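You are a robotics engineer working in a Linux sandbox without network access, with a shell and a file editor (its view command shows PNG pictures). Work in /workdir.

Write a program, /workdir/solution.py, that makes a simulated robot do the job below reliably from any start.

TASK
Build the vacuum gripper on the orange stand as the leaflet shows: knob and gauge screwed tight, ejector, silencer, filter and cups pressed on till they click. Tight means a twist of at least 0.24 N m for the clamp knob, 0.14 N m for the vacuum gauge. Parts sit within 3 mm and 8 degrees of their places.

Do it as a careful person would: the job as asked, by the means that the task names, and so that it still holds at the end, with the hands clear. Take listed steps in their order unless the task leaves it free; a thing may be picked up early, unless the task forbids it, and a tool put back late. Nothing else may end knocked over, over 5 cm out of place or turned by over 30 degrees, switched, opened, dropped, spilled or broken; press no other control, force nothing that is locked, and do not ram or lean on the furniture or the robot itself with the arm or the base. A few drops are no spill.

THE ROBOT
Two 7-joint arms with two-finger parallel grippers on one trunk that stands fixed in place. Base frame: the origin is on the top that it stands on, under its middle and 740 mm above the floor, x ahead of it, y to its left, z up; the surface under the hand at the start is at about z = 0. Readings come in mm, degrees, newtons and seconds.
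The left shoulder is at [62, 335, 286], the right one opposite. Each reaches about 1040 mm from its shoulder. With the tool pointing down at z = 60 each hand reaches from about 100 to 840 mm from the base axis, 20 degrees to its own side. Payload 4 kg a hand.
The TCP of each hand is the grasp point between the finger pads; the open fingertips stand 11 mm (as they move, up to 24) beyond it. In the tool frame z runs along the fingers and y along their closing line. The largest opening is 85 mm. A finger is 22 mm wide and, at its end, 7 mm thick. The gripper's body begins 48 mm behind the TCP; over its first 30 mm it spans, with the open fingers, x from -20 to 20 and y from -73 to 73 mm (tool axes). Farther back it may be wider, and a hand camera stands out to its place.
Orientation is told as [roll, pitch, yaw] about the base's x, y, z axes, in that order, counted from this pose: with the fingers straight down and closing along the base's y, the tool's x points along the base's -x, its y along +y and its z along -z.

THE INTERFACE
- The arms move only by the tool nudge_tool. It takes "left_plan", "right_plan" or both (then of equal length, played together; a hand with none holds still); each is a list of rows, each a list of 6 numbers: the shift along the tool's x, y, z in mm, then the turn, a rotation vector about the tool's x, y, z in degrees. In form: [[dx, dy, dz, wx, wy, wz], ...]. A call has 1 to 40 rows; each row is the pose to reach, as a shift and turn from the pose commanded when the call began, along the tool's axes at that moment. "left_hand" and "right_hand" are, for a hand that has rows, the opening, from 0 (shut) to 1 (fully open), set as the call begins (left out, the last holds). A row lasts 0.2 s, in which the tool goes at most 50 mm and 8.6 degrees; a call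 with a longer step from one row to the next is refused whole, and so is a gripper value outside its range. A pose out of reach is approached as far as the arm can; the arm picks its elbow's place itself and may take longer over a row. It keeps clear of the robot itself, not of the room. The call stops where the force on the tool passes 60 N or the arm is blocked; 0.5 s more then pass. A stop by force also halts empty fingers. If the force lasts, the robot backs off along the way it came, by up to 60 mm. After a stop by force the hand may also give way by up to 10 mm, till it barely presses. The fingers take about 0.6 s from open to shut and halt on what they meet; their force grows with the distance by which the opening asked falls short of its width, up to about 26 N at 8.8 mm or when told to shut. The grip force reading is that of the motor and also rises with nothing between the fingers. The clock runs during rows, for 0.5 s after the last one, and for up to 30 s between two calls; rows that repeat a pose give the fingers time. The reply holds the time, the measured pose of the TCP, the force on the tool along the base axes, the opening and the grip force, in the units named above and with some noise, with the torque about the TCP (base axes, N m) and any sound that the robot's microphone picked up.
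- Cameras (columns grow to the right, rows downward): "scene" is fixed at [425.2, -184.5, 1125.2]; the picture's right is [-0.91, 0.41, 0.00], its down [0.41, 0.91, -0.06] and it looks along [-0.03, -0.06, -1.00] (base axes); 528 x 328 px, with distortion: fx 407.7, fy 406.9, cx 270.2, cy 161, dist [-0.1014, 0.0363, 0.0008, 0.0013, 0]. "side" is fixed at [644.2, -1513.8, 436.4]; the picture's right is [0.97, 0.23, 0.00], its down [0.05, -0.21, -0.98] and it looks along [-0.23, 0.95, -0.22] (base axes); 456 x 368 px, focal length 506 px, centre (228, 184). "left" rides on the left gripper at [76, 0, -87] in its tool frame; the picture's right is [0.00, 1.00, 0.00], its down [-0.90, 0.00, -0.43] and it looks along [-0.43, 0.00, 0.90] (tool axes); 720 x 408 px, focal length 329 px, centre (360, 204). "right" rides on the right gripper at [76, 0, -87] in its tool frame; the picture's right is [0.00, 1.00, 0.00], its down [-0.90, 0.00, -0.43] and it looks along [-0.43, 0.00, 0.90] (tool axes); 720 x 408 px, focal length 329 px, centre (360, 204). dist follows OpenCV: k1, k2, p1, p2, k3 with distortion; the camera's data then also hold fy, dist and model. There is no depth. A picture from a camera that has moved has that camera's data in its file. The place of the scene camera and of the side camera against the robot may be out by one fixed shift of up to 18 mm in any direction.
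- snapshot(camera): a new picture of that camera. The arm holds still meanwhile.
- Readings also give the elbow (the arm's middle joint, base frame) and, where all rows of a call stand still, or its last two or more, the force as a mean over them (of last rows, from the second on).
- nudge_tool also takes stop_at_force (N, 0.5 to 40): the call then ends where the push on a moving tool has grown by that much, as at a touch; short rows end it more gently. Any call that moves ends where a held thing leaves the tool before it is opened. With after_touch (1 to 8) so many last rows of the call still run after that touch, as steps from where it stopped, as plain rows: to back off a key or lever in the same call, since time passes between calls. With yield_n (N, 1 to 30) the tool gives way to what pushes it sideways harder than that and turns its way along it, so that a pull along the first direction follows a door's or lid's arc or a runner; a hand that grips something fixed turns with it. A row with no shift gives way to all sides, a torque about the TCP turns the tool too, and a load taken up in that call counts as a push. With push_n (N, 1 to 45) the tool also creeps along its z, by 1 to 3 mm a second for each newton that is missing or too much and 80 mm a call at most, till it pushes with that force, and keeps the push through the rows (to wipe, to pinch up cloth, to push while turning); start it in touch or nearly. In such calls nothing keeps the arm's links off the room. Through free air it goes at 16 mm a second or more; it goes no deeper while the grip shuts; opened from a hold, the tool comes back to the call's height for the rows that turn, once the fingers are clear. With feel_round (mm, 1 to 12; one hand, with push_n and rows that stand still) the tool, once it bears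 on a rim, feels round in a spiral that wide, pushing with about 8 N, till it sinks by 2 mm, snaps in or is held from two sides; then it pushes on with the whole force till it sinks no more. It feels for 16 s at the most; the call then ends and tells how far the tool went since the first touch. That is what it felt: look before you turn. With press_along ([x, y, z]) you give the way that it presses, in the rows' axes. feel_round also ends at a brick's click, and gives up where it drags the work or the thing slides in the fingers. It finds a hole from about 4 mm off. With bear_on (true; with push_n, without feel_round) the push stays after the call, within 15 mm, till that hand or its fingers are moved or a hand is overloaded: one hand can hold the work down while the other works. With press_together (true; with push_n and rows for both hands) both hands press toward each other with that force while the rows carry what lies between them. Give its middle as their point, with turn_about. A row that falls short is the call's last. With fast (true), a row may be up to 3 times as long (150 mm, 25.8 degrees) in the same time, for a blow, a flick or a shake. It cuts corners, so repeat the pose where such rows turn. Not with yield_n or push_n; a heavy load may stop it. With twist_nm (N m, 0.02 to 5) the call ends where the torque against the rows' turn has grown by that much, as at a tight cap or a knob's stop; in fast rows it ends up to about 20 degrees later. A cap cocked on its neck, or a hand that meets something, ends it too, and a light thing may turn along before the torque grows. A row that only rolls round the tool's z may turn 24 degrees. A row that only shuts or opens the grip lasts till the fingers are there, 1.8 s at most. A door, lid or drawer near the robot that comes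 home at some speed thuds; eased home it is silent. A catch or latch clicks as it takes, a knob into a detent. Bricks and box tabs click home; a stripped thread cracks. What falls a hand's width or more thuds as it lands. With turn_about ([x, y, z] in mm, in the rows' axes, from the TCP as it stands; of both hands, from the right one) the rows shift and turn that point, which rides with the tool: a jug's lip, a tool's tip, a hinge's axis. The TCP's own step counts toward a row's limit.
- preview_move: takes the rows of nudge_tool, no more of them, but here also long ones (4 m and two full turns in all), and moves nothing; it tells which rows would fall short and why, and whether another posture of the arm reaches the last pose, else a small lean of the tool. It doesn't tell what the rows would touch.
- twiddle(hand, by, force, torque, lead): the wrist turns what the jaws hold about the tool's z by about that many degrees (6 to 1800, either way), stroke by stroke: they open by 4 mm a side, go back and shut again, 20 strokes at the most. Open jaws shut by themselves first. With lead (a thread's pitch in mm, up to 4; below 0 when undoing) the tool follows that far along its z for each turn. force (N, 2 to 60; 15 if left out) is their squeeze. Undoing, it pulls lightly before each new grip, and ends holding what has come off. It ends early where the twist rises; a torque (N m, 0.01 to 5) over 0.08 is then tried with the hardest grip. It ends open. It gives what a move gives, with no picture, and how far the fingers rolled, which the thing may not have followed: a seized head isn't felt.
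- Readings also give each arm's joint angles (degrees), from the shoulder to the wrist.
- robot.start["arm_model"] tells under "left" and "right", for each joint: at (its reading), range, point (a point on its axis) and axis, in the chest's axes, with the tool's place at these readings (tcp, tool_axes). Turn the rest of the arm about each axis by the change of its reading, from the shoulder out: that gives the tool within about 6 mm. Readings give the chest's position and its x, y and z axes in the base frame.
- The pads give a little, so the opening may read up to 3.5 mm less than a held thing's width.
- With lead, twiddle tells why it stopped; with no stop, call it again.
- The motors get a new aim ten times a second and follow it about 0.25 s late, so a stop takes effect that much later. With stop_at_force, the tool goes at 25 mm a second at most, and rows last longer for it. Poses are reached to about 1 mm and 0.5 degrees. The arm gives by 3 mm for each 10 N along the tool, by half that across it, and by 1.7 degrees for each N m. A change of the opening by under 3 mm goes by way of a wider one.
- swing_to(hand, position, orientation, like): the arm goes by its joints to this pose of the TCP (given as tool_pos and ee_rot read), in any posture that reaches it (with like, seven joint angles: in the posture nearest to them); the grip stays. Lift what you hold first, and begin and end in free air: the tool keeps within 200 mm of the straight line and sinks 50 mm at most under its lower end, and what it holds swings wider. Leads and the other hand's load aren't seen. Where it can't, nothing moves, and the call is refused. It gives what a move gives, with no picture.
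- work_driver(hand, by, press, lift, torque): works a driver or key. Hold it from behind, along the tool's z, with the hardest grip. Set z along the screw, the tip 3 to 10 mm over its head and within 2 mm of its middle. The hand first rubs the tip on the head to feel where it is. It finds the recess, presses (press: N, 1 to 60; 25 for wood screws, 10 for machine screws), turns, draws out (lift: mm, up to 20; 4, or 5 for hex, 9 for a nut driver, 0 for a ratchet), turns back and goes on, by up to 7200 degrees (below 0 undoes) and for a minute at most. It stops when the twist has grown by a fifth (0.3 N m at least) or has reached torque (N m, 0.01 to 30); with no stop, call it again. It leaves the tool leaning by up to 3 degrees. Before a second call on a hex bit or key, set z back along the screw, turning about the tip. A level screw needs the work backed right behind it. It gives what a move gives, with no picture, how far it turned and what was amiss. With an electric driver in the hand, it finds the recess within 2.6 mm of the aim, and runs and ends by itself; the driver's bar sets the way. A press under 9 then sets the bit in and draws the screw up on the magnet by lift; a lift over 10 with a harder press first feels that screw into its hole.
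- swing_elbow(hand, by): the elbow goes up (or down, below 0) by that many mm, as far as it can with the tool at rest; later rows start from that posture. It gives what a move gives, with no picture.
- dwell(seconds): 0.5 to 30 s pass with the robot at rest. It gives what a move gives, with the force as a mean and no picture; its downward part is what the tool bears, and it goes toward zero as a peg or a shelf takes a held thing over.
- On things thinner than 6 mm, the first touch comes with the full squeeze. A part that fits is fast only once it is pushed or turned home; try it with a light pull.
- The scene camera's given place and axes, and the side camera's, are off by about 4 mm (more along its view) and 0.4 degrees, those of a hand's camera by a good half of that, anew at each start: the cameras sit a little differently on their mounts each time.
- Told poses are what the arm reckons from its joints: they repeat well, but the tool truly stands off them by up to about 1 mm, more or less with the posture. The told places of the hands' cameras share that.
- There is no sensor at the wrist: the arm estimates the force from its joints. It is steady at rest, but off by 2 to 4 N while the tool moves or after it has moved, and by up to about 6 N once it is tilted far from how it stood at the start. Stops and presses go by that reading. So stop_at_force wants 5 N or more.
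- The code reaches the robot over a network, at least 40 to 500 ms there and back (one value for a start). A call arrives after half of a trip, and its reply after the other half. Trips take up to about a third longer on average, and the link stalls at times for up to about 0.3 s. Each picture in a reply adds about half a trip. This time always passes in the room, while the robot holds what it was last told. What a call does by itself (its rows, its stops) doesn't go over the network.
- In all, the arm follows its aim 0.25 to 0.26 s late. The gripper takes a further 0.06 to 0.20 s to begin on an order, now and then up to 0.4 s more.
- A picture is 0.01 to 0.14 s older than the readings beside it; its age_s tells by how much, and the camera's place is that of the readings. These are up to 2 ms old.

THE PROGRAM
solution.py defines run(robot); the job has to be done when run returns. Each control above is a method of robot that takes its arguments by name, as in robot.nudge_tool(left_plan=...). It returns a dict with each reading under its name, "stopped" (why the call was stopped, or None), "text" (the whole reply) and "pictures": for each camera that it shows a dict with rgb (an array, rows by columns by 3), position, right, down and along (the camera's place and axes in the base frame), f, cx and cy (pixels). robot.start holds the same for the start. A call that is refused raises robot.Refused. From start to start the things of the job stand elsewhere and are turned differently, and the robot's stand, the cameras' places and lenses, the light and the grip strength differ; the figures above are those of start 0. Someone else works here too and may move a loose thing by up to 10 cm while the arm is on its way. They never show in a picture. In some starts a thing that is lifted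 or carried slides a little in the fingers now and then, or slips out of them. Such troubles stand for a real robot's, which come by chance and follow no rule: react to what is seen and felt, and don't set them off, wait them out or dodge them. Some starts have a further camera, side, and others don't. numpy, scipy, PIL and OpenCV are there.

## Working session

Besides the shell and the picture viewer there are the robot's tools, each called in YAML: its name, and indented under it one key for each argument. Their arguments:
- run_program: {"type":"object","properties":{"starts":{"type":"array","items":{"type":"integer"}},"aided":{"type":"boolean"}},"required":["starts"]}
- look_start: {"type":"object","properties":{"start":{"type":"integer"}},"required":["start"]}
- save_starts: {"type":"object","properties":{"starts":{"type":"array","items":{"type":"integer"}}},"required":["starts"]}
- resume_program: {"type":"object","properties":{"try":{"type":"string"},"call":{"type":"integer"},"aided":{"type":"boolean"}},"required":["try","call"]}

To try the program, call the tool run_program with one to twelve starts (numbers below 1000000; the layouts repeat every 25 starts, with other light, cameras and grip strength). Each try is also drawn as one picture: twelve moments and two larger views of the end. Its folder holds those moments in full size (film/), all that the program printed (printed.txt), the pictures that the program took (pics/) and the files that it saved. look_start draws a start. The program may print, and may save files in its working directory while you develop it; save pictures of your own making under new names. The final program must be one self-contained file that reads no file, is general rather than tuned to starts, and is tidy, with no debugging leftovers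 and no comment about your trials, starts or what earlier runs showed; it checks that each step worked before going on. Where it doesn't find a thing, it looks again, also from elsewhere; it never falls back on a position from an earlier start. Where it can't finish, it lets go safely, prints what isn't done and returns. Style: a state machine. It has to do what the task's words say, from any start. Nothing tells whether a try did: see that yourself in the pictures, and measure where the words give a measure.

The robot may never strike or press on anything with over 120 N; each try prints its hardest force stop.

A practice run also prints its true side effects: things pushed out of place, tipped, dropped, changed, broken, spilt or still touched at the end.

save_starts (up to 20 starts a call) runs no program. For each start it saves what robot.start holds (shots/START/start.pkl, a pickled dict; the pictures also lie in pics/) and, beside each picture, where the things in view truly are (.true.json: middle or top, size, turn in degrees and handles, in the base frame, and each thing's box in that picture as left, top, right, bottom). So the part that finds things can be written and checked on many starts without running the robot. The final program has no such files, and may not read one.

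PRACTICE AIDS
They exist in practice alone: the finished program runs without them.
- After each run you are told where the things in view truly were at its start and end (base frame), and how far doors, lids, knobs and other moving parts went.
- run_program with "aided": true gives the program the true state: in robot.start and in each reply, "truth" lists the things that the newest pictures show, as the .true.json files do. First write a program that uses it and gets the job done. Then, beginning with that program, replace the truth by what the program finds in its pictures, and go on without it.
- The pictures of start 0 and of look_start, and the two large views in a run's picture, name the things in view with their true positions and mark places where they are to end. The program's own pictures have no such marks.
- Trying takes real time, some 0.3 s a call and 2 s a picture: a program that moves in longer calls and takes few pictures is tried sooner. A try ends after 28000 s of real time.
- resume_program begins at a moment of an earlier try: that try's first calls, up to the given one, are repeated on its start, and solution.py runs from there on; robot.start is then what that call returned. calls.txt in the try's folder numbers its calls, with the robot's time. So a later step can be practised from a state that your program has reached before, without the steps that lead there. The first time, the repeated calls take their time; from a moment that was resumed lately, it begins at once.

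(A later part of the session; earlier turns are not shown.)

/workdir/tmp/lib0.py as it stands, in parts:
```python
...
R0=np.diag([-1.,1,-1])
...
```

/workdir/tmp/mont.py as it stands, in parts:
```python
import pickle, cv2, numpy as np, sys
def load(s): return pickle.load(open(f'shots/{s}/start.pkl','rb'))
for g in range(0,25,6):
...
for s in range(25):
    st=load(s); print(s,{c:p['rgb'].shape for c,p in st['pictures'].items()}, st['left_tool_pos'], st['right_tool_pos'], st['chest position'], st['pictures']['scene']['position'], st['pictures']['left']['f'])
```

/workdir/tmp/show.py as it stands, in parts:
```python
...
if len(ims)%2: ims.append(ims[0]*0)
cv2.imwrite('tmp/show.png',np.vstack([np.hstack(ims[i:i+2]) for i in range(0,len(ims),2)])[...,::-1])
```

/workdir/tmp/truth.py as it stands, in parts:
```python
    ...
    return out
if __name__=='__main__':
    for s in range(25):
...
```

run_program:
  starts: [8]
  aided: true

```text
start 8: the program ran to its end; ended at 82 s after 75 calls; force stops 0; side effects: none; picture: runs/006_start8/film.png
truly, at the start (base frame, mm): adapter plate middle [200.0, -378.0, 6.0], turned -121.0 degrees; gripper frame middle [166.0, 146.0, 29.0], turned 40.0 degrees; stem sleeve middle [210.0, -99.0, 18.0], turned 132.0 degrees; stem sleeve middle [575.0, 216.0, 18.0], turned 134.0 degrees; stem sleeve middle [339.0, 322.0, 18.0], turned 23.0 degrees; stem sleeve middle [270.0, -183.0, 26.0], turned 171.0 degrees; clamp knob middle [178.0, -172.0, 8.0], turned -2.0 degrees; vacuum gauge middle [311.0, -253.0, 14.0], turned -176.0 degrees; ejector middle [124.0, -33.0, 17.0], turned 128.0 degrees; silencer middle [412.0, -95.0, 12.0], turned 179.0 degrees; air filter middle [397.0, -267.0, 16.0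], turned -66.0 degrees; suction cup middle [97.0, -241.0, 14.0], turned -49.0 degrees; suction cup middle [456.0, -562.0, 14.0], turned 71.0 degrees; suction cup middle [322.0, -318.0, 23.0], turned -147.0 degrees; suction cup middle [202.0, -456.0, 14.0], turned 129.0 degrees; leaflet middle [548.0, -87.0, 133.0], turned -90.0 degrees
truly, at the end (base frame, mm): adapter plate middle [200.0, -378.0, 6.0], turned -121.0 degrees; gripper frame middle [166.0, 146.0, 29.0], turned 40.0 degrees; washer middle [207.0, -283.0, 15.0], turned -61.0 degrees; stem sleeve middle [210.0, -99.0, 18.0], turned 132.0 degrees; stem sleeve middle [575.0, 216.0, 18.0], turned 134.0 degrees; stem sleeve middle [339.0, 322.0, 18.0], turned 23.0 degrees; stem sleeve middle [270.0, -183.0, 26.0], turned 171.0 degrees; clamp knob middle [178.0, -172.0, 8.0], turned -2.0 degrees; vacuum gauge middle [311.0, -253.0, 14.0], turned -176.0 degrees; ejector middle [124.0, -33.0, 17.0], turned 128.0 degrees; silencer middle [412.0, -95.0, 12.0], turned 179.0 degrees; air filter middle [397.0, -267.0, 16.0], turned -66.0 degrees; suction cup middle [97.0, -241.0, 14.0], turned -49.0 degrees; suction cup middle [456.0, -562.0, 14.0], turned 71.0 degrees; suction cup middle [322.0, -318.0, 23.0], turned -147.0 degrees; suction cup middle [202.0, -456.0, 14.0], turned 129.0 degrees
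024] [ 8.0e-04  1.0e+00 -1.6e-03] 85.1 
partsD [ 75.    0.2 -87.4] [-4.301e-01  1.000e-04  9.028e-01] [4.e-04 1.e+00 1.e-04] 85.1 
partsE [ 75.3   0.1 -87.2] [-4.293e-01  4.000e-04  9.032e-01] [ 4.e-04  1.e+00 -3.e-04] 85.1 
w0.75 [ 75.2  -0.1 -87.6] [-4.296e-01  8.000e-04  9.030e-01] [ 7.e-04  1.e+00 -6.e-04] 64.0 
w0.5 [ 75.2  -0.  -87.6] [-4.307e-01  2.000e-04  9.026e-01] [8.e-04 1.e+00 3.e-04] 41.9 
w0.4 [ 75.1   0.  -87.6] [-4.302e-01 -3.000e-04  9.027e-01] [3.e-04 1.e+00 5.e-04] 33.9 
w0.3 [ 75.6  -0.  -87.7] [-4.299e-01  5.000e-04  9.029e-01] [ 6.e-04  1.e+00 -4.e-04] 25.3 
w0.2 [ 75.3   0.1 -87.9] [-4.292e-01  2.000e-04  9.032e-01] [7.e-04 1.e+00 0.e+00] 17.3 
w0.1 [ 75.3   0.  -87.7] [-4.294e-01  8.000e-04  9.031e-01] [ 4.e-04  1.e+00 -8.e-04] 8.3 
w0.0 [ 75.5   0.  -87.5] [-0.4305  0.      0.9025] [1.2e-03 1.0e+00 5.0e-04] 0.0 
w1.0 [ 75.6  -0.2 -87.6] [-4.301e-01 -2.000e-04  9.028e-01] [4.e-04 1.e+00 4.e-04] 85.1 
lrot-45 [ 74.6  -0.6 -88. ] [-4.301e-01 -6.000e-04  9.027e-01] [-3.0000e-04  1.0001e+00  5.0000e-04] 85.1 
lrot-90 [ 74.4   0.  -87.8] [-0.4306 -0.      0.9026] [5.e-04 1.e+00 2.e-04] 85.1 
lrot-135 [ 74.5   0.8 -87.8] [-4.302e-01 -2.000e-04  9.028e-01] [-1.1e-03  1.0e+00 -3.0e-04] 85.1 
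lrot-180 [ 74.6   0.7 -87.7] [-0.4309  0.0014  0.9024] [ 9.000e-04  9.999e-01 -1.100e-03] 85.1 
lrot-225 [ 74.7   1.  -87.9] [-0.4297  0.0011  0.903 ] [ 1.1e-03  1.0e+00 -7.0e-04] 85.1 
short left [154.08368936 146.         132.5696102 ] [199.6 114.8 160.2]
frameA [ 74.8   0.7 -87.9] [-0.431   0.0016  0.9024] [ 0.0011  1.     -0.0012] 85.1 
short left [237.17263067 146.         108.02483879] [202.2 119.2 156.8]
frameB [ 74.4   0.8 -87.6] [-0.4307  0.0011  0.9025] [-1.0e-04  1.0e+00 -1.1e-03] 85.1 
short left [211.74888514  91.47860178 108.02483879] [201.6 120.1 156.7]
frameC [ 74.5   1.1 -87.7] [-0.43   -0.      0.9029] [4.e-04 1.e+00 2.e-04] 85.1 
short left [300, 100, 250] [202.4 120.4 157.6]
short left [302, -153, 130] [202.7 119.6 157.4]
lst-180 [ 74.8   1.1 -87.8] [-4.306e-01  3.000e-04  9.025e-01] [1.200e-03 9.999e-01 2.000e-04] 85.1 
short left [302, -153, 130] [204.2 117.2 156.5]
lst-120 [ 74.8   0.9 -88. ] [-0.4311  0.0012  0.9024] [-2.0e-04  1.0e+00 -1.5e-03] 85.1 
short left [302, -153, 130] [218.8  80.1 153.5]
lst-60 [ 74.4   1.1 -87.5] [-4.309e-01  5.000e-04  9.024e-01] [-2.e-04  1.e+00 -7.e-04] 85.1 
short left [302, -153, 130] [226.6  64.1 153.1]
lst0 [ 74.4   0.5 -87.6] [-4.313e-01  8.000e-04  9.022e-01] [ 4.e-04  1.e+00 -7.e-04] 85.1
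```

```bash
cd /workdir; head -c 1200 runs/006_start8/printed.txt; grep short runs/006_start8/printed.txt
```

```text
rot0 [ 76.3  -0.1 -87.6] [-4.312e-01  2.000e-04  9.023e-01] [-2.e-04  1.e+00 -3.e-04] 85.1 ['stopped', 'text', 'taken', 'truth', 'pictures']
rot45 [ 75.9   0.3 -87.6] [-4.303e-01 -7.000e-04  9.027e-01] [7.e-04 1.e+00 1.e-03] 85.1 
rot90 [ 75.9   0.3 -87.5] [-4.299e-01 -3.000e-04  9.029e-01] [5.e-04 1.e+00 6.e-04] 85.1 
rot135 [ 75.6   0.5 -87.8] [-4.307e-01 -9.000e-04  9.025e-01] [-4.e-04  1.e+00  8.e-04] 85.1 
rot180 [ 75.3   0.2 -87.8] [-4.305e-01 -2.000e-04  9.025e-01] [2.e-04 1.e+00 4.e-04] 85.1 
rot225 [ 75.2  -0.1 -87.6] [-4.297e-01  9.000e-04  9.030e-01] [ 3.e-04  1.e+00 -8.e-04] 85.1 
rot270 [ 75.6  -0.6 -87.9] [-4.310e-01 -1.000e-04  9.024e-01] [1.1e-03 1.0e+00 7.0e-04] 85.1 
standT [ 75.2  -0.2 -87.5] [-4.301e-01  7.000e-04  9.028e-01] [-1.e-04  1.e+00 -8.e-04] 85.1 
standU [ 74.9   0.5 -87. ] [-4.304e-01  9.000e-04  9.027e-01] [ 7.e-04  1.e+00 -7.e-04] 85.1 
standV [ 75.2   0.6 -87.1] [-4.306e-01  8.000e-04  9.025e-01] [ 6.0000e-04  1.0001e+00 -5.0000e-04] 85.1 
partsA [ 75.    0.1 -87.6] [-0.4291  0.0012  0.9033] [ 7.e-04  1.e+00 -1.e-03] 85.1 
partsB [ 75.5  -0.1 -87.3] [-0.4304  0.0017  0.9026] [ 7.0e-04  1.0e+00 -1.4e-03] 85.1 
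partsC [ 75.3   0.3 -87.5] [-0.4308  0.short left [154.08368936 146.         132.5696102 ] [199.6 114.8 160.2]
short left [237.17263067 146.         108.02483879] [202.2 119.2 156.8]
short left [211.74888514  91.47860178 108.02483879] [201.6 120.1 156.7]
short left [300, 100, 250] [202.4 120.4 157.6]
short left [302, -153, 130] [202.7 119.6 157.4]
short left [302, -153, 130] [204.2 117.2 156.5]
short left [302, -153, 130] [218.8  80.1 153.5]
short left [302, -153, 130] [226.6  64.1 153.1]
```

```bash
cd /workdir; python3 - <<'E'
import sys,pickle; sys.path.insert(0,'tmp')
from lib0 import *
L=pickle.load(open('runs/006_start8/log.pkl','rb'))
for l in L:
    e=Rot.from_matrix(l['R']@R0).as_euler('xyz',degrees=True)
    off=l['pic']['position']-l['p']-l['R']@np.array([75.7,0,-87.6])
    if l['name'][0]!='w': print(l['name'],l['p'],e.round(),l['q'],off.round(1))
ims=[]
for n in ('standT','standV','partsA','partsC','partsD','partsE','w0.3','w0.0'):
    im=[l for l in L if l['name']==n][0]['pic']['rgb'].copy(); cv2.putText(im,n,(5,20),0,0.6,(255,255,0),1); ims.append(im)
cv2.imwrite('tmp/show.png',np.vstack([np.hstack(ims[i:i+2]) for i in range(0,len(ims),2)])[...,::-1])
E
```

```text
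rot0 [ 302.3 -153.   130.3] [-0.  0.  0.] [-90.5, -42.1, -93.8, 126.3, -49.5, 61.5, -155.5] [-0.6 -0.1  0. ]
rot45 [ 301.9 -152.8  129.9] [ 0. -0. 45.] [-94.0, -33.2, -104.7, 126.5, -42.2, 52.6, -119.7] [-0.4  0.1  0. ]
rot90 [ 301.8 -152.9  129.8] [-0. -0. 90.] [-99.3, -26.7, -115.8, 126.7, -34.1, 46.2, -84.1] [-0.3 -0.2 -0.1]
rot135 [ 302.2 -153.1  129.8] [  0.   0. 135.] [-107.7, -21.9, -128.6, 126.7, -25.7, 42.2, -48.2] [-0.4 -0.3  0.2]
rot180 [ 302.1 -152.6  130.2] [  0.   0. 180.] [-115.2, -19.3, -139.2, 126.8, -19.2, 40.2, -10.9] [-0.4 -0.2  0.2]
rot225 [ 301.8 -153.4  130.4] [  -0.    0. -135.] [-125.6, -17.0, -151.6, 127.3, -13.5, 38.5, 28.9] [-0.5 -0.3  0. ]
rot270 [ 302.3 -152.9  130. ] [  0.   0. -90.] [-123.6, -17.2, -149.7, 127.4, -13.9, 38.2, 73.3] [-0.6 -0.   0.3]
standT [ 344.3 -109.9  110.9] [   0.  -35. -135.] [-120.9, -51.5, -141.4, 85.5, -17.0, 85.8, 28.1] [-0.5 -0.2  0.2]
standU [ 370.1 -152.5  106.5] [  0. -39. 180.] [-139.6, -54.9, -137.0, 85.7, -32.9, 94.6, 12.0] [-1.  -0.5  0.1]
standV [ 349.7 -200.9  106.1] [  0. -40. 135.] [-151.1, -50.1, -127.7, 108.4, -48.8, 89.1, 4.8] [-0.9  0.1 -0. ]
partsA [ 368.  -328.6   90.7] [ -0. -29. 135.] [-161.8, -49.9, -123.4, 107.9, -43.4, 81.4, 15.8] [-0.5  0.4  0.3]
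partsB [ 376.9 -290.    86.4] [ -0. -30. 180.] [-148.1, -50.8, -130.5, 99.5, -29.7, 78.0, 30.1] [-0.3  0.1 -0.2]
partsC [ 246.7 -279.9   85. ] [   0.  -19. -180.] [-133.3, -35.0, -124.0, 132.1, -32.1, 52.6, 34.7] [-0.4 -0.3  0. ]
partsD [ 239.4 -162.6   81.5] [  -0.  -35. -160.] [-120.7, -46.6, -136.0, 111.8, -29.2, 73.2, 23.4] [-0.6 -0.4  0.3]
partsE [211.9 -70.5  97.5] [  0. -29. 170.] [-112.6, -41.1, -131.9, 116.7, -45.7, 72.5, -0.2] [-0.6 -0.  -0.2]
lrot-45 [200.5 109.6 159.4] [  0.  -0. -45.] [172.1, -44.0, 80.8, 132.8, 48.9, 65.9, 105.2] [ 0.3 -1.2  0.4]
lrot-90 [199.9 109.9 160.4] [  0.   0. -90.] [175.4, -53.1, 74.5, 132.6, 52.7, 75.6, 141.8] [ 0.  -1.3  0.2]
lrot-135 [200.2 111.3 160.1] [  -0.   -0. -125.] [175.4, -54.3, 73.6, 132.8, 53.0, 76.7, 175.5] [ 0.  -1.5  0.2]
lrot-180 [200.7 112.  160.5] [   0.   -0. -126.] [175.3, -55.6, 72.3, 133.1, 53.5, 77.9, 175.5] [-0.1 -1.3  0.1]
lrot-225 [200.1 112.9 160.4] [   0.   -1. -126.] [175.5, -56.5, 71.5, 133.2, 53.8, 78.8, 175.2] [ 0.2 -1.4  0.3]
frameA [199.6 114.8 160.2] [   0.   -1. -127.] [175.0, -56.6, 70.7, 133.9, 53.9, 78.7, 175.6] [ 0.  -1.1  0.3]
frameB [202.2 119.2 156.8] [  -0.   -3. -130.] [175.1, -63.8, 66.2, 134.5, 55.5, 84.3, 175.6] [-0.3 -1.5  0.1]
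frameC [201.6 120.1 156.7] [   0.   -3. -130.] [175.1, -63.8, 66.1, 134.7, 55.4, 84.2, 175.4] [ 0.1 -1.6  0.2]
lst-180 [202.7 119.6 157.4] [   0.   -3. -130.] [175.3, -64.9, 64.9, 134.8, 55.8, 85.5, 175.2] [ 0.3 -1.4  0.2]
lst-120 [204.2 117.2 156.5] [   0.   -3. -130.] [175.5, -65.2, 65.3, 134.4, 56.1, 85.6, 175.4] [ 0.1 -1.3  0.4]
lst-60 [218.8  80.1 153.5] [   0.   -3. -120.] [175.5, -55.3, 78.4, 129.3, 56.4, 73.5, 175.4] [ 0.3 -1.6  0. ]
lst0 [226.6  64.1 153.1] [   0.   -3. -111.] [175.2, -46.9, 87.1, 127.2, 52.8, 63.9, 175.5] [-0.  -1.3  0.1]
```

View /workdir/tmp/show.png

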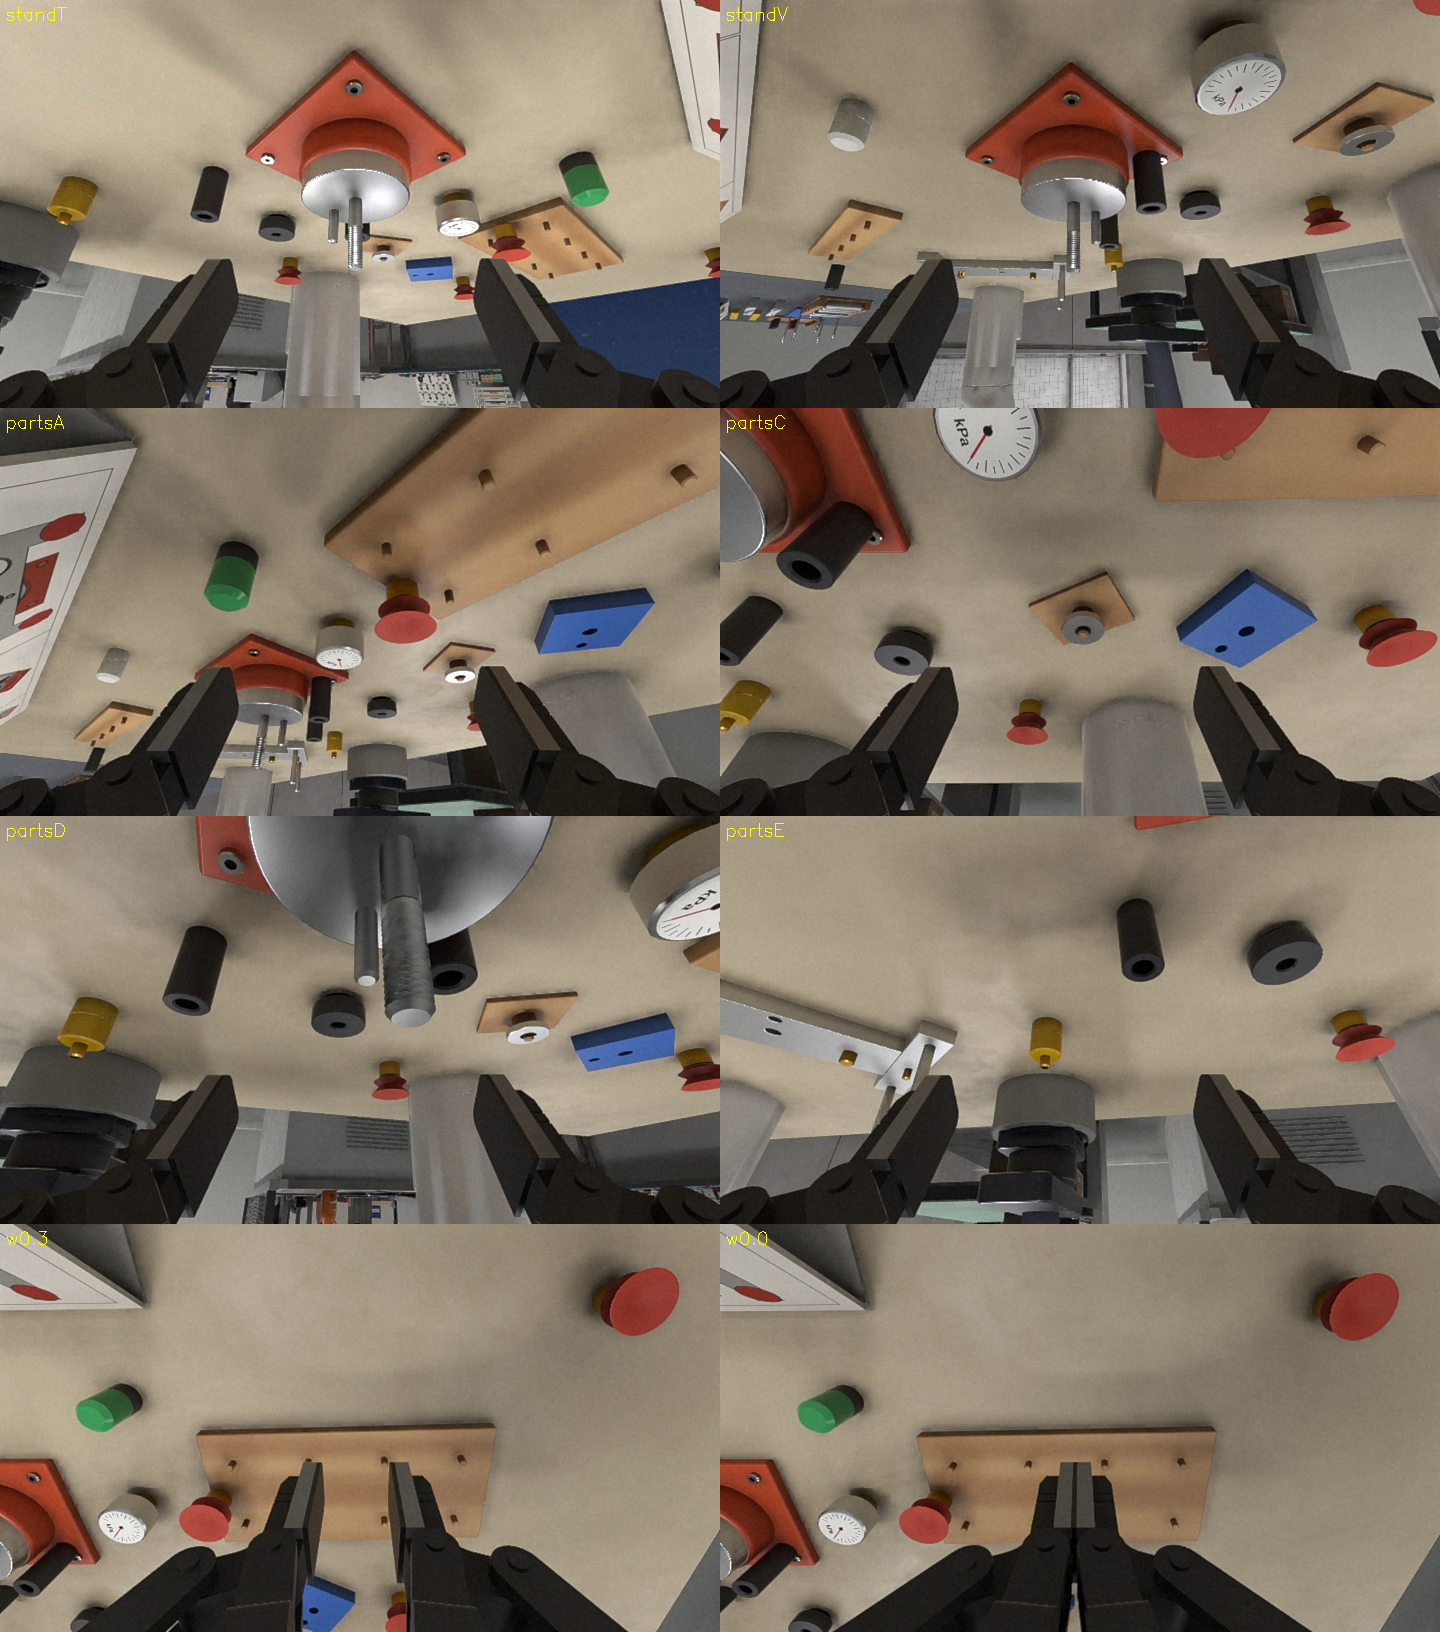

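```bash
cd /workdir; cat > tmp/ortho.py <<'E'
import sys,pickle; sys.path.insert(0,'tmp')
from lib0 import *
def proj(P,X):
    d=X-P['position']; z=d@P['along']; x=d@P['right']/z; y=d@P['down']/z
    if 'dist' in P:
        k1,k2,p1,p2,k3=P['dist']; r2=x*x+y*y; f=1+k1*r2+k2*r2**2+k3*r2**3
        x,y=x*f+2*p1*x*y+p2*(r2+2*x*x),y*f+p1*(r2+2*y*y)+2*p2*x*y
    return np.stack([P['cx']+P['f']*x,P['cy']+P.get('fy',P['f'])*y],-1)
if __name__=='__main__':
    tiles=[]
    res=4.
    xs=np.arange(900,-200,-res); ys=np.arange(700,-900,-res)
    X=np.stack([*np.meshgrid(xs,ys,indexing='ij'),np.zeros((len(xs),len(ys)))],-1)
    for s in range(25):
        P=pickle.load(open(f'shots/{s}/start.pkl','rb'))['pictures']['scene']
        uv=proj(P,X).astype(np.float32)
        im=cv2.remap(P['rgb'],uv[...,0],uv[...,1],cv2.INTER_LINEAR)
        for x in (0,600): im[int((900-x)/res),::4]=(255,255,0)
        im[::4,int(700/res)]=(255,255,0)
        cv2.putText(im,str(s),(5,20),0,0.6,(255,255,0),2); tiles.append(im)
    tiles=tiles[:24]
    cv2.imwrite('tmp/show.png',np.vstack([np.hstack(tiles[i:i+4]) for i in range(0,24,4)])[...,::-1])
E
python3 tmp/ortho.py
```

```text
(no output)
```

View /workdir/tmp/show.png

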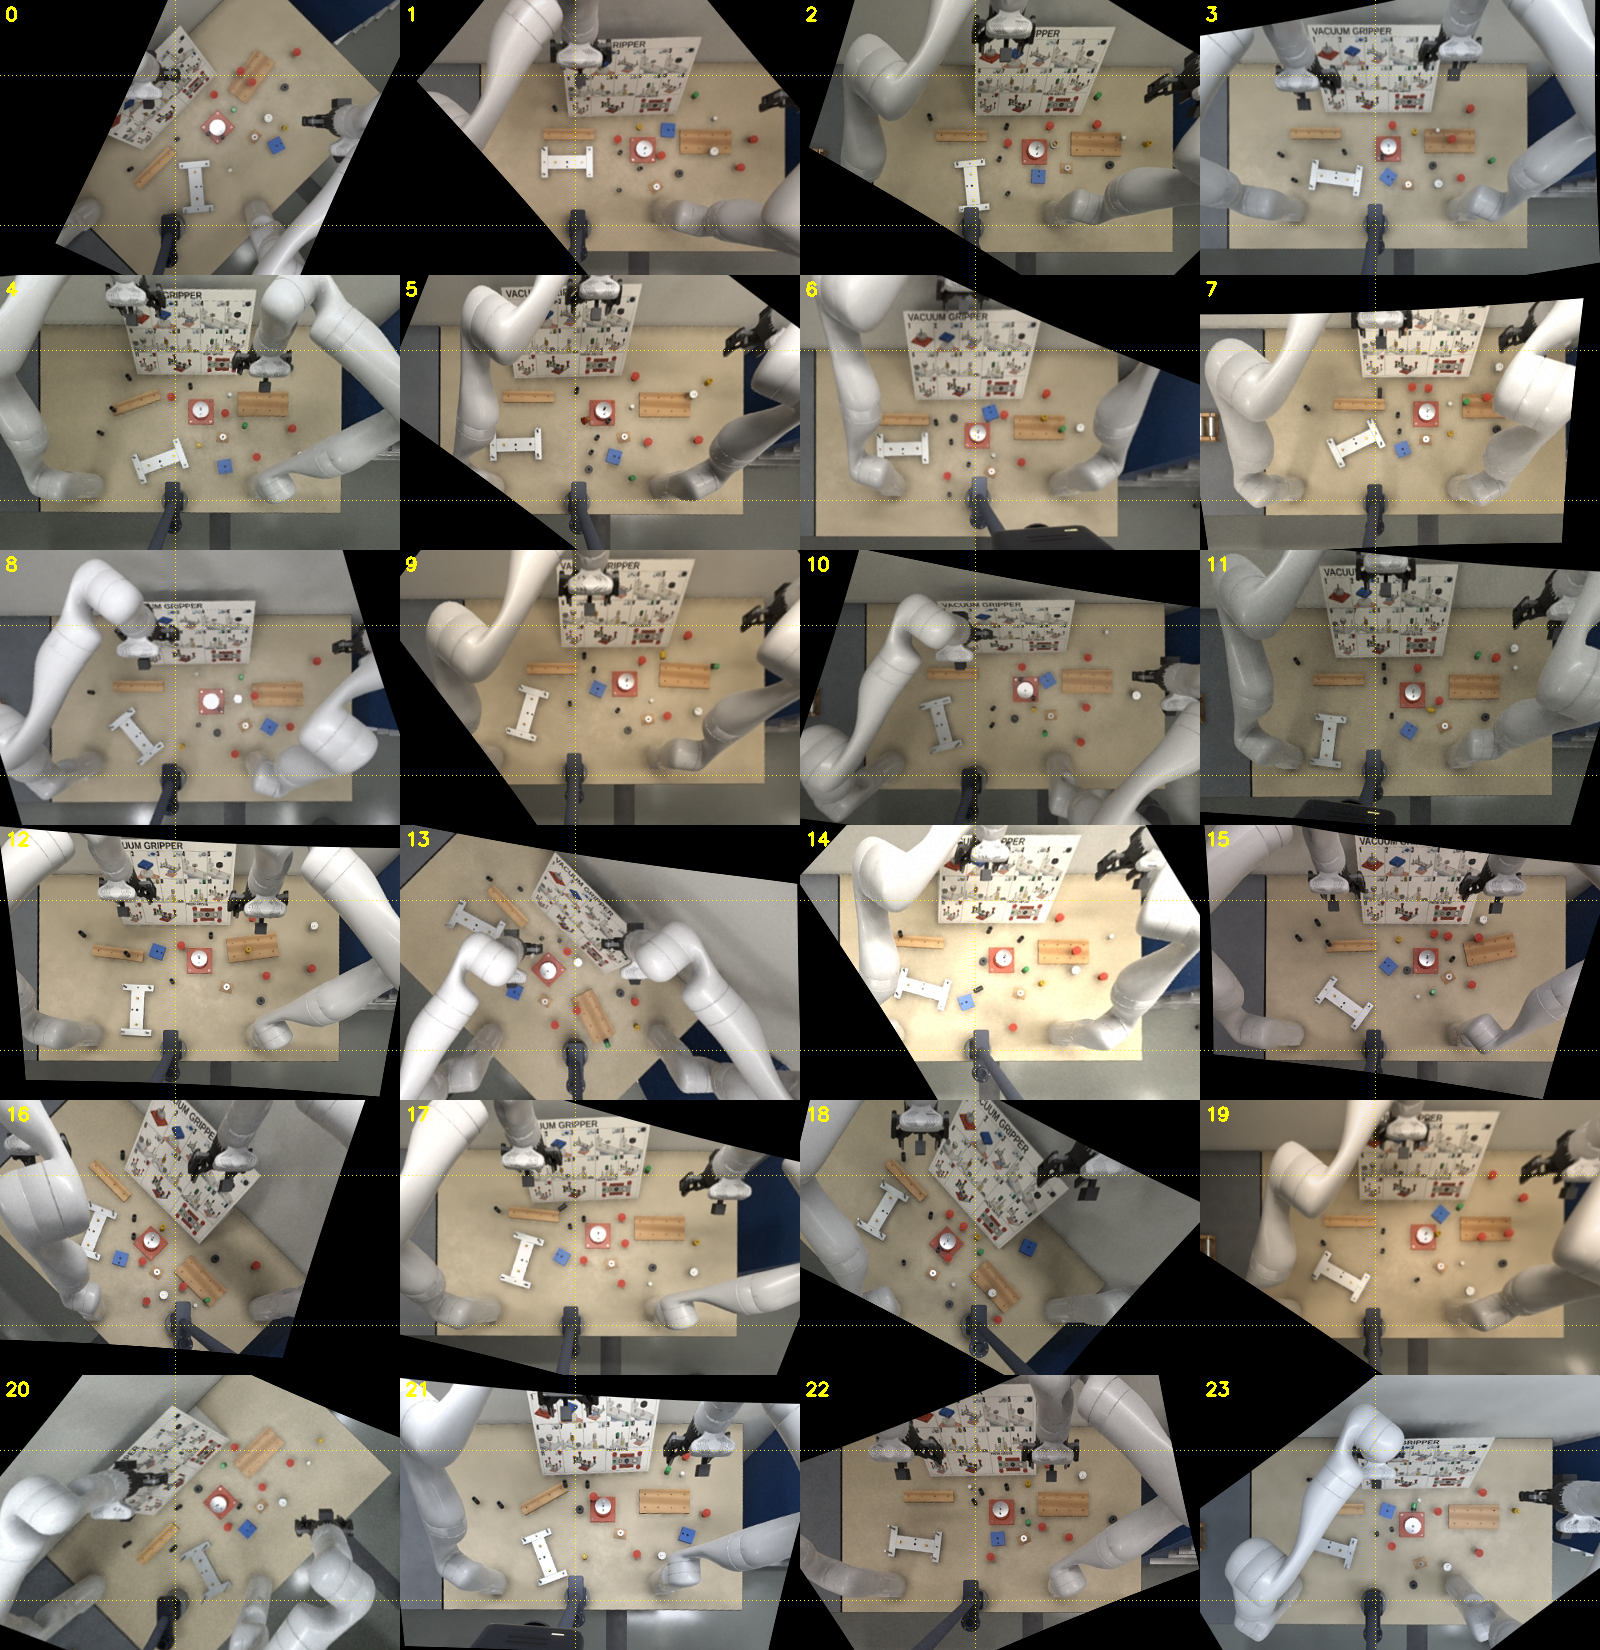

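```bash
cd /workdir; mkdir -p src; cat > tmp/ba.py <<'E'
import sys,pickle; sys.path.insert(0,'tmp')
from lib0 import *
from scipy.optimize import least_squares
L=[l for l in pickle.load(open('runs/006_start8/log.pkl','rb')) if l['hand']=='right']
def camR(p): return np.array([p['right'],p['down'],p['along']]).T
sift=cv2.SIFT_create(contrastThreshold=0.015)
use=[l for l in L if l['name'].startswith(('rot','w1.0','stand','parts'))]
F=[]
for l in use:
    g=cv2.cvtColor(l['pic']['rgb'],cv2.COLOR_RGB2GRAY)
    m=np.full(g.shape,255,np.uint8); m[250:,:260]=0; m[250:,460:]=0
    k,d=sift.detectAndCompute(g,m); F.append((np.array([x.pt for x in k])-0.25,d))
def rays(l,uv,x):
    P=l['pic']; Rc=camR(P); 
    Rn=Rc@Rot.from_rotvec(x[3:6],degrees=True).as_matrix()
    d=np.c_[(uv-[360,204])/P['f'],np.ones(len(uv))]@Rn.T
    return P['position']+l['R']@x[:3], d/np.linalg.norm(d,axis=1)[:,None]
def epi(i,j,a,b,x):
    c1,d1=rays(use[i],a,x); c2,d2=rays(use[j],b,x)
    n=np.cross(d1,d2); s=np.linalg.norm(n,axis=1)
    t1=np.einsum('ij,ij->i',np.cross(c2-c1,d2),n)/s**2
    return (n@(c2-c1))/s/np.abs(t1)*329, t1
M=[]
bf=cv2.BFMatcher()
for i in range(len(use)):
    for j in range(i):
        m=[a for a,b in bf.knnMatch(F[i][1],F[j][1],k=2) if a.distance<0.7*b.distance]
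        if not m: continue
        a=F[i][0][[x.queryIdx for x in m]]; b=F[j][0][[x.trainIdx for x in m]]
        e,t=epi(i,j,a,b,np.zeros(6)); ok=(np.abs(e)<8)&(t>100)&(t<600)
        if ok.sum()>2: M.append((i,j,a[ok],b[ok]))
print(sum(len(m[2]) for m in M))
def res(x): return np.concatenate([epi(*m,x)[0] for m in M]+[x[:3]/10,x[3:]/2])
r=least_squares(res,np.zeros(6),loss='cauchy',f_scale=0.4)
print(r.x.round(2),np.median(np.abs(res(r.x))),np.median(np.abs(res(r.x*0))), np.sqrt(np.diag(np.linalg.inv(r.jac.T@r.jac))).round(2)*0.5)
E
python3 tmp/ba.py
```

```text
447
[-0.83  2.13  5.31 -0.43 -0.14  0.3 ] 0.7647276650274675 2.4648265121491146 [0.27  0.2   0.455 0.04  0.04  0.05 ]
```

```bash
cd /workdir; cat > tmp/core0.py <<'E'
import numpy as np, cv2, pickle, math
from scipy.spatial.transform import Rotation as Rot
from scipy.optimize import least_squares
R0=np.diag([-1.,1,-1])
def rv(v): return Rot.from_rotvec(np.asarray(v,float),degrees=True).as_matrix()
def rz(a): return rv([0,0,a])
class View:
    def __init__(s,rgb,pos,R,f=329.,cx=360.,cy=204.):
        s.rgb=rgb; s.pos=np.array(pos,float); s.R=R; s.f=f; s.c=np.array([cx,cy])
        s.img=cv2.GaussianBlur(rgb.astype(np.float32),(0,0),0.6)
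    def project(s,X):
        d=(X-s.pos)@s.R
        return s.c+s.f*d[...,:2]/d[...,2:]
    def ray(s,uv):
        uv=np.asarray(uv,float)
        return np.concatenate([(uv-s.c)/s.f,np.ones(uv.shape[:-1]+(1,))],-1)@s.R.T
    def onz(s,uv,z):
        d=s.ray(uv); return s.pos+d*((z-s.pos[2])/d[...,2:])
def cyl(z0,z1,r0,r1=None,x=0,y=0,e='btS'): return ('cyl',x,y,z0,z1,r0,r0 if r1 is None else r1,e)
def box(z0,z1,hx,hy,x=0,y=0,e='btS'): return ('box',x,y,z0,z1,hx,hy,e)
def hole(z,r,x=0,y=0): return ('hole',x,y,z,z,r,r,'t')
def edges(prims,eye,n=40):
    P=[];T=[];I=[]
    a=np.linspace(0,2*np.pi,n,endpoint=False); c,s=np.cos(a),np.sin(a); t=np.linspace(.08,.92,n//4)[:,None]
    for k,(kind,x,y,z0,z1,r0,r1,e) in enumerate(prims):
        p=[];tt=[]
        if kind=='box':
            cs=np.array([[x+r0,y+r1],[x-r0,y+r1],[x-r0,y-r1],[x+r0,y-r1]])
            for i in range(4):
                A,B=cs[i],cs[(i+1)%4]
                for f,(u,v) in (('b',(np.r_[A,z0],np.r_[B,z0])),('t',(np.r_[A,z1],np.r_[B,z1])),('S',(np.r_[A,z0],np.r_[A,z1]))):
                    if f in e: p.append(u+t*(v-u)); tt.append(np.tile((v-u)/np.linalg.norm(v-u),(len(t),1)))
        else:
            for f,z,r in (('b',z0,r0),('t',z1,r1)):
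                if f in e: p.append(np.c_[x+r*c,y+r*s,np.full(n,z)]); tt.append(np.c_[-s,c,0*c])
            if 'S' in e:
                d=np.array([eye[0]-x,eye[1]-y]); D=np.linalg.norm(d); re=r0+(r1-r0)*(eye[2]-z0)/(z1-z0)
                ok=abs(re)<D
                for sg in (1,-1):
                    an=math.atan2(d[1],d[0])+sg*math.acos(np.clip(re/D,-1,1))
                    u=np.array([x+r0*math.cos(an),y+r0*math.sin(an),z0]); v=np.array([x+r1*math.cos(an),y+r1*math.sin(an),z1])
                    p.append(u+t*(v-u) if ok else np.tile([x,y,(z0+z1)/2],(len(t),1))); tt.append(np.tile((v-u)/np.linalg.norm(v-u),(len(t),1)))
        P+=p;T+=tt;I+=[np.full(len(q),k) for q in p]
    return np.vstack(P),np.vstack(T),np.concatenate(I)
def blocked(prims,P,eye,sh=0.08):
    d=eye-P; d/=np.linalg.norm(d,axis=1)[:,None]; out=np.zeros(len(P),bool); d=np.where(np.abs(d)<1e-9,1e-9,d)
    for kind,x,y,z0,z1,r0,r1,e in prims:
        if kind=='hole': continue
        o=P-[x,y,0]
        ta,tb=(z0+sh-o[:,2])/d[:,2],(z1-sh-o[:,2])/d[:,2]; lo=np.maximum(np.minimum(ta,tb),0); hi=np.maximum(ta,tb)
        if kind=='box':
            for i,h in ((0,r0-sh),(1,r1-sh)):
                ta,tb=(-h-o[:,i])/d[:,i],(h-o[:,i])/d[:,i]; lo=np.maximum(lo,np.minimum(ta,tb)); hi=np.minimum(hi,np.maximum(ta,tb))
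            out|=lo<hi
        else:
            k=(r1-r0)/(z1-z0); r=r0-sh+k*(o[:,2]-z0); rd=k*d[:,2]
            A=d[:,0]**2+d[:,1]**2-rd**2; B=o[:,0]*d[:,0]+o[:,1]*d[:,1]-r*rd; C=o[:,0]**2+o[:,1]**2-r*r
            f=lambda t:A*t*t+2*B*t+C
            out|=(lo<hi)&(np.minimum(np.minimum(f(lo),f(hi)),f(np.clip(-B/A,lo,hi)))<0)
    return out
def measure(v,uv,nr,reach):
    s=np.arange(-reach-1,reach+1.01,0.5); tg=nr[:,::-1]*[1,-1]
    prof=0
    for o in (-1,0,1):
        m=(uv[:,None]+nr[:,None]*s[None,:,None]+tg[:,None]*o).astype(np.float32)
        prof=prof+cv2.remap(v.img,m[...,0],m[...,1],cv2.INTER_CUBIC,borderMode=cv2.BORDER_REPLICATE)/3
    g=np.linalg.norm(prof[:,2:]-prof[:,:-2],axis=2); s=s[1:-1]
    pk=(g[:,1:-1]>=g[:,2:])&(g[:,1:-1]>g[:,:-2])
    sc=np.where(pk,np.sqrt(g[:,1:-1])*np.exp(-.5*(s[1:-1]/reach)**2),0)
    i=sc.argmax(1)+1; k=np.arange(len(uv)); a,b,c=g[k,i-1],g[k,i],g[k,i+1]
    off=s[i]+0.25*(a-c)/np.minimum(a-2*b+c,-1e-6)
    return off,np.where(sc.max(1)>0,b,0)
def fit(x0,sig,scene,reaches=(6,4,3,2,2,1.5),draw=None,mask=True):
    """scene(x)-> list of (view, prims, R, p)"""
    x=np.array(x0,float); x0=x.copy(); sig=np.array(sig,float)
    def pts(x):
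        o=[]
        for v,pr,R,p in scene(x):
            eye=R.T@(v.pos-p); P,T,I=edges(pr,eye); o.append((v,pr,eye,P,v.project(P@R.T+p),v.project((P+.1*T)@R.T+p),((P@R.T+p-v.pos)@v.R)[:,2]))
        return o
    for reach in reaches:
        O=[]
        for v,pr,eye,P,uv,uv2,z in pts(x):
            t=uv2-uv; nr=t[:,::-1]*[1,-1]/np.maximum(np.linalg.norm(t,axis=1),1e-9)[:,None]
            ok=~blocked(pr,P,eye)&(uv>4).all(1)&(uv<[715,403]).all(1)&(z>20)
            if mask: ok&=~((uv[:,1]>252)&(np.abs(uv[:,0]-360)>112))
            if ok.sum()==0: O.append((ok,uv[ok],nr[ok],np.zeros(0))); continue
            off,g=measure(v,uv[ok],nr[ok],reach)
            O.append((ok,uv[ok]+nr[ok]*off[:,None],nr[ok],np.clip((g-3)/15,0,1)))
        def res(x): return np.concatenate([((q[4][ok]-m)*nr).sum(1) for q,(ok,m,nr,w) in zip(pts(x),O)])
        w0=np.concatenate([o[3] for o in O]); r=res(x)
        J=np.stack([(res(x+np.eye(len(x))[i]*1e-2)-r)/1e-2 for i in range(len(x))],1)
        dx=np.zeros(len(x))
        for it in range(8):
            e=r+J@dx; w=w0/(1+(e/(reach/4))**2)/0.5**2
            H=J.T@(w[:,None]*J)+np.diag(1/sig**2); dx=-np.linalg.solve(H,J.T@(w*r)+(x-x0)/sig**2)
        x+=dx
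    e=r+J@dx
    if draw is not None:
        for (v,pr,eye,P,uv,uv2,z),(ok,m,nr,w) in zip(pts(x),O):
            if ok.sum()<10: continue
            lo=np.maximum(uv[ok].min(0).astype(int)-6,0); hi=uv[ok].max(0).astype(int)+7
            im=v.rgb[lo[1]:hi[1],lo[0]:hi[0]]; k=draw[0]/max(im.shape[:2])
            im=cv2.resize(im,None,fx=k,fy=k,interpolation=cv2.INTER_CUBIC); 
            for a in (uv[ok]-lo+.5)*k-.5: cv2.circle(im,tuple(np.round(a).astype(int)),1,(0,255,255),-1)
            t=np.zeros((draw[0]+2,draw[0]+2,3),np.uint8); t[:im.shape[0],:im.shape[1]]=im; draw.append(t)
    return x,np.sqrt(np.diag(np.linalg.inv(H))),np.median(np.abs(e[w0>.5]))
def tiles(T,n,name='tmp/show.png'):
    T=list(T)
    while len(T)%n: T.append(T[0]*0)
    cv2.imwrite(name,np.vstack([np.hstack(T[i:i+n]) for i in range(0,len(T),n)])[...,::-1])
_V={}
def mkview(pic,Rt,he,shift=(0,0,0)):
    Rc=np.array([pic['right'],pic['down'],pic['along']]).T
    if id(pic) not in _V: _V[id(pic)]=View(pic['rgb'],pic['position'],Rc)
    import copy; v=copy.copy(_V[id(pic)]); v.pos=pic['position']+Rt@np.asarray(he[:3])+shift; v.R=Rc@rv(he[3:6])
    if len(he)>6: v.f=329+he[6]
    return v
E
cat > tmp/m1.py <<'E'
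import sys; sys.path.insert(0,'tmp')
from core0 import *
L=[l for l in pickle.load(open('runs/006_start8/log.pkl','rb')) if l['hand']=='right']
use=[l for l in L if l['name'].startswith(('rot','stand'))]
names='hx hy hz ra rb rc X Y yaw half zb rcol zcol rdisc ztop rstud zstud xpin rpin zpin  PX PY Pyaw'.split()
x0=[0,2,2,-.3,0,.2, 302,-153,0, 48,8,31.5,28,31.5,40,4,85,-20,3,62, 200,-378,-121]
sig=[5,5,5,1,1,1,10,10,10]+[5]*11+[2,2,2]
def scene(x):
    d=dict(zip(names,x)); o=[]
    pr=[box(0,d['zb'],d['half'],d['half']),cyl(d['zb'],d['zcol'],d['rcol'],e='tS'),cyl(d['zcol'],d['ztop'],d['rdisc'],e='tS'),cyl(d['ztop'],d['zstud']-1,d['rstud'],e='S'),cyl(d['zstud']-1,d['zstud'],d['rstud'],d['rstud']-1,e='t'),cyl(d['ztop'],d['zpin']-1,d['rpin'],x=d['xpin'],e='S'),cyl(d['zpin']-1,d['zpin'],d['rpin'],d['rpin']-1,x=d['xpin'],e='t')]
    for l in use:
        v=mkview(l['pic'],l['R'],x[:6])
        o.append((v,pr,rz(d['yaw']),np.array([d['X'],d['Y'],0])))
    for l in L:
        if l['name'] in('partsA','partsC','partsD','partsB','rot45','rot90'):
            o.append((mkview(l['pic'],l['R'],x[:6]),[box(0,12,27,27)],rz(d['Pyaw']),np.array([d['PX'],d['PY'],0])))
    return o
dr=[380]
x,s,e=fit(x0,sig,scene,reaches=(10,8,6,4,3,2,2,1.5),draw=dr)
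print({n:(round(a,2)) for n,a,b in zip(names,x.tolist(),s)},e)
tiles(dr[1:13],4)
E
python3 tmp/m1.py
```

```text
{'hx': 1.24, 'hy': 2.13, 'hz': 5.95, 'ra': -1.05, 'rb': -0.12, 'rc': 0.12, 'X': 302.55, 'Y': -150.14, 'yaw': 0.05, 'half': 49.63, 'zb': 7.84, 'rcol': 30.19, 'zcol': 28.0, 'rdisc': 31.31, 'ztop': 39.44, 'rstud': 3.97, 'zstud': 79.88, 'xpin': -19.22, 'rpin': 2.95, 'zpin': 59.8, 'PX': 200.99, 'PY': -379.73, 'Pyaw': -121.2} 0.3656739234434281
```

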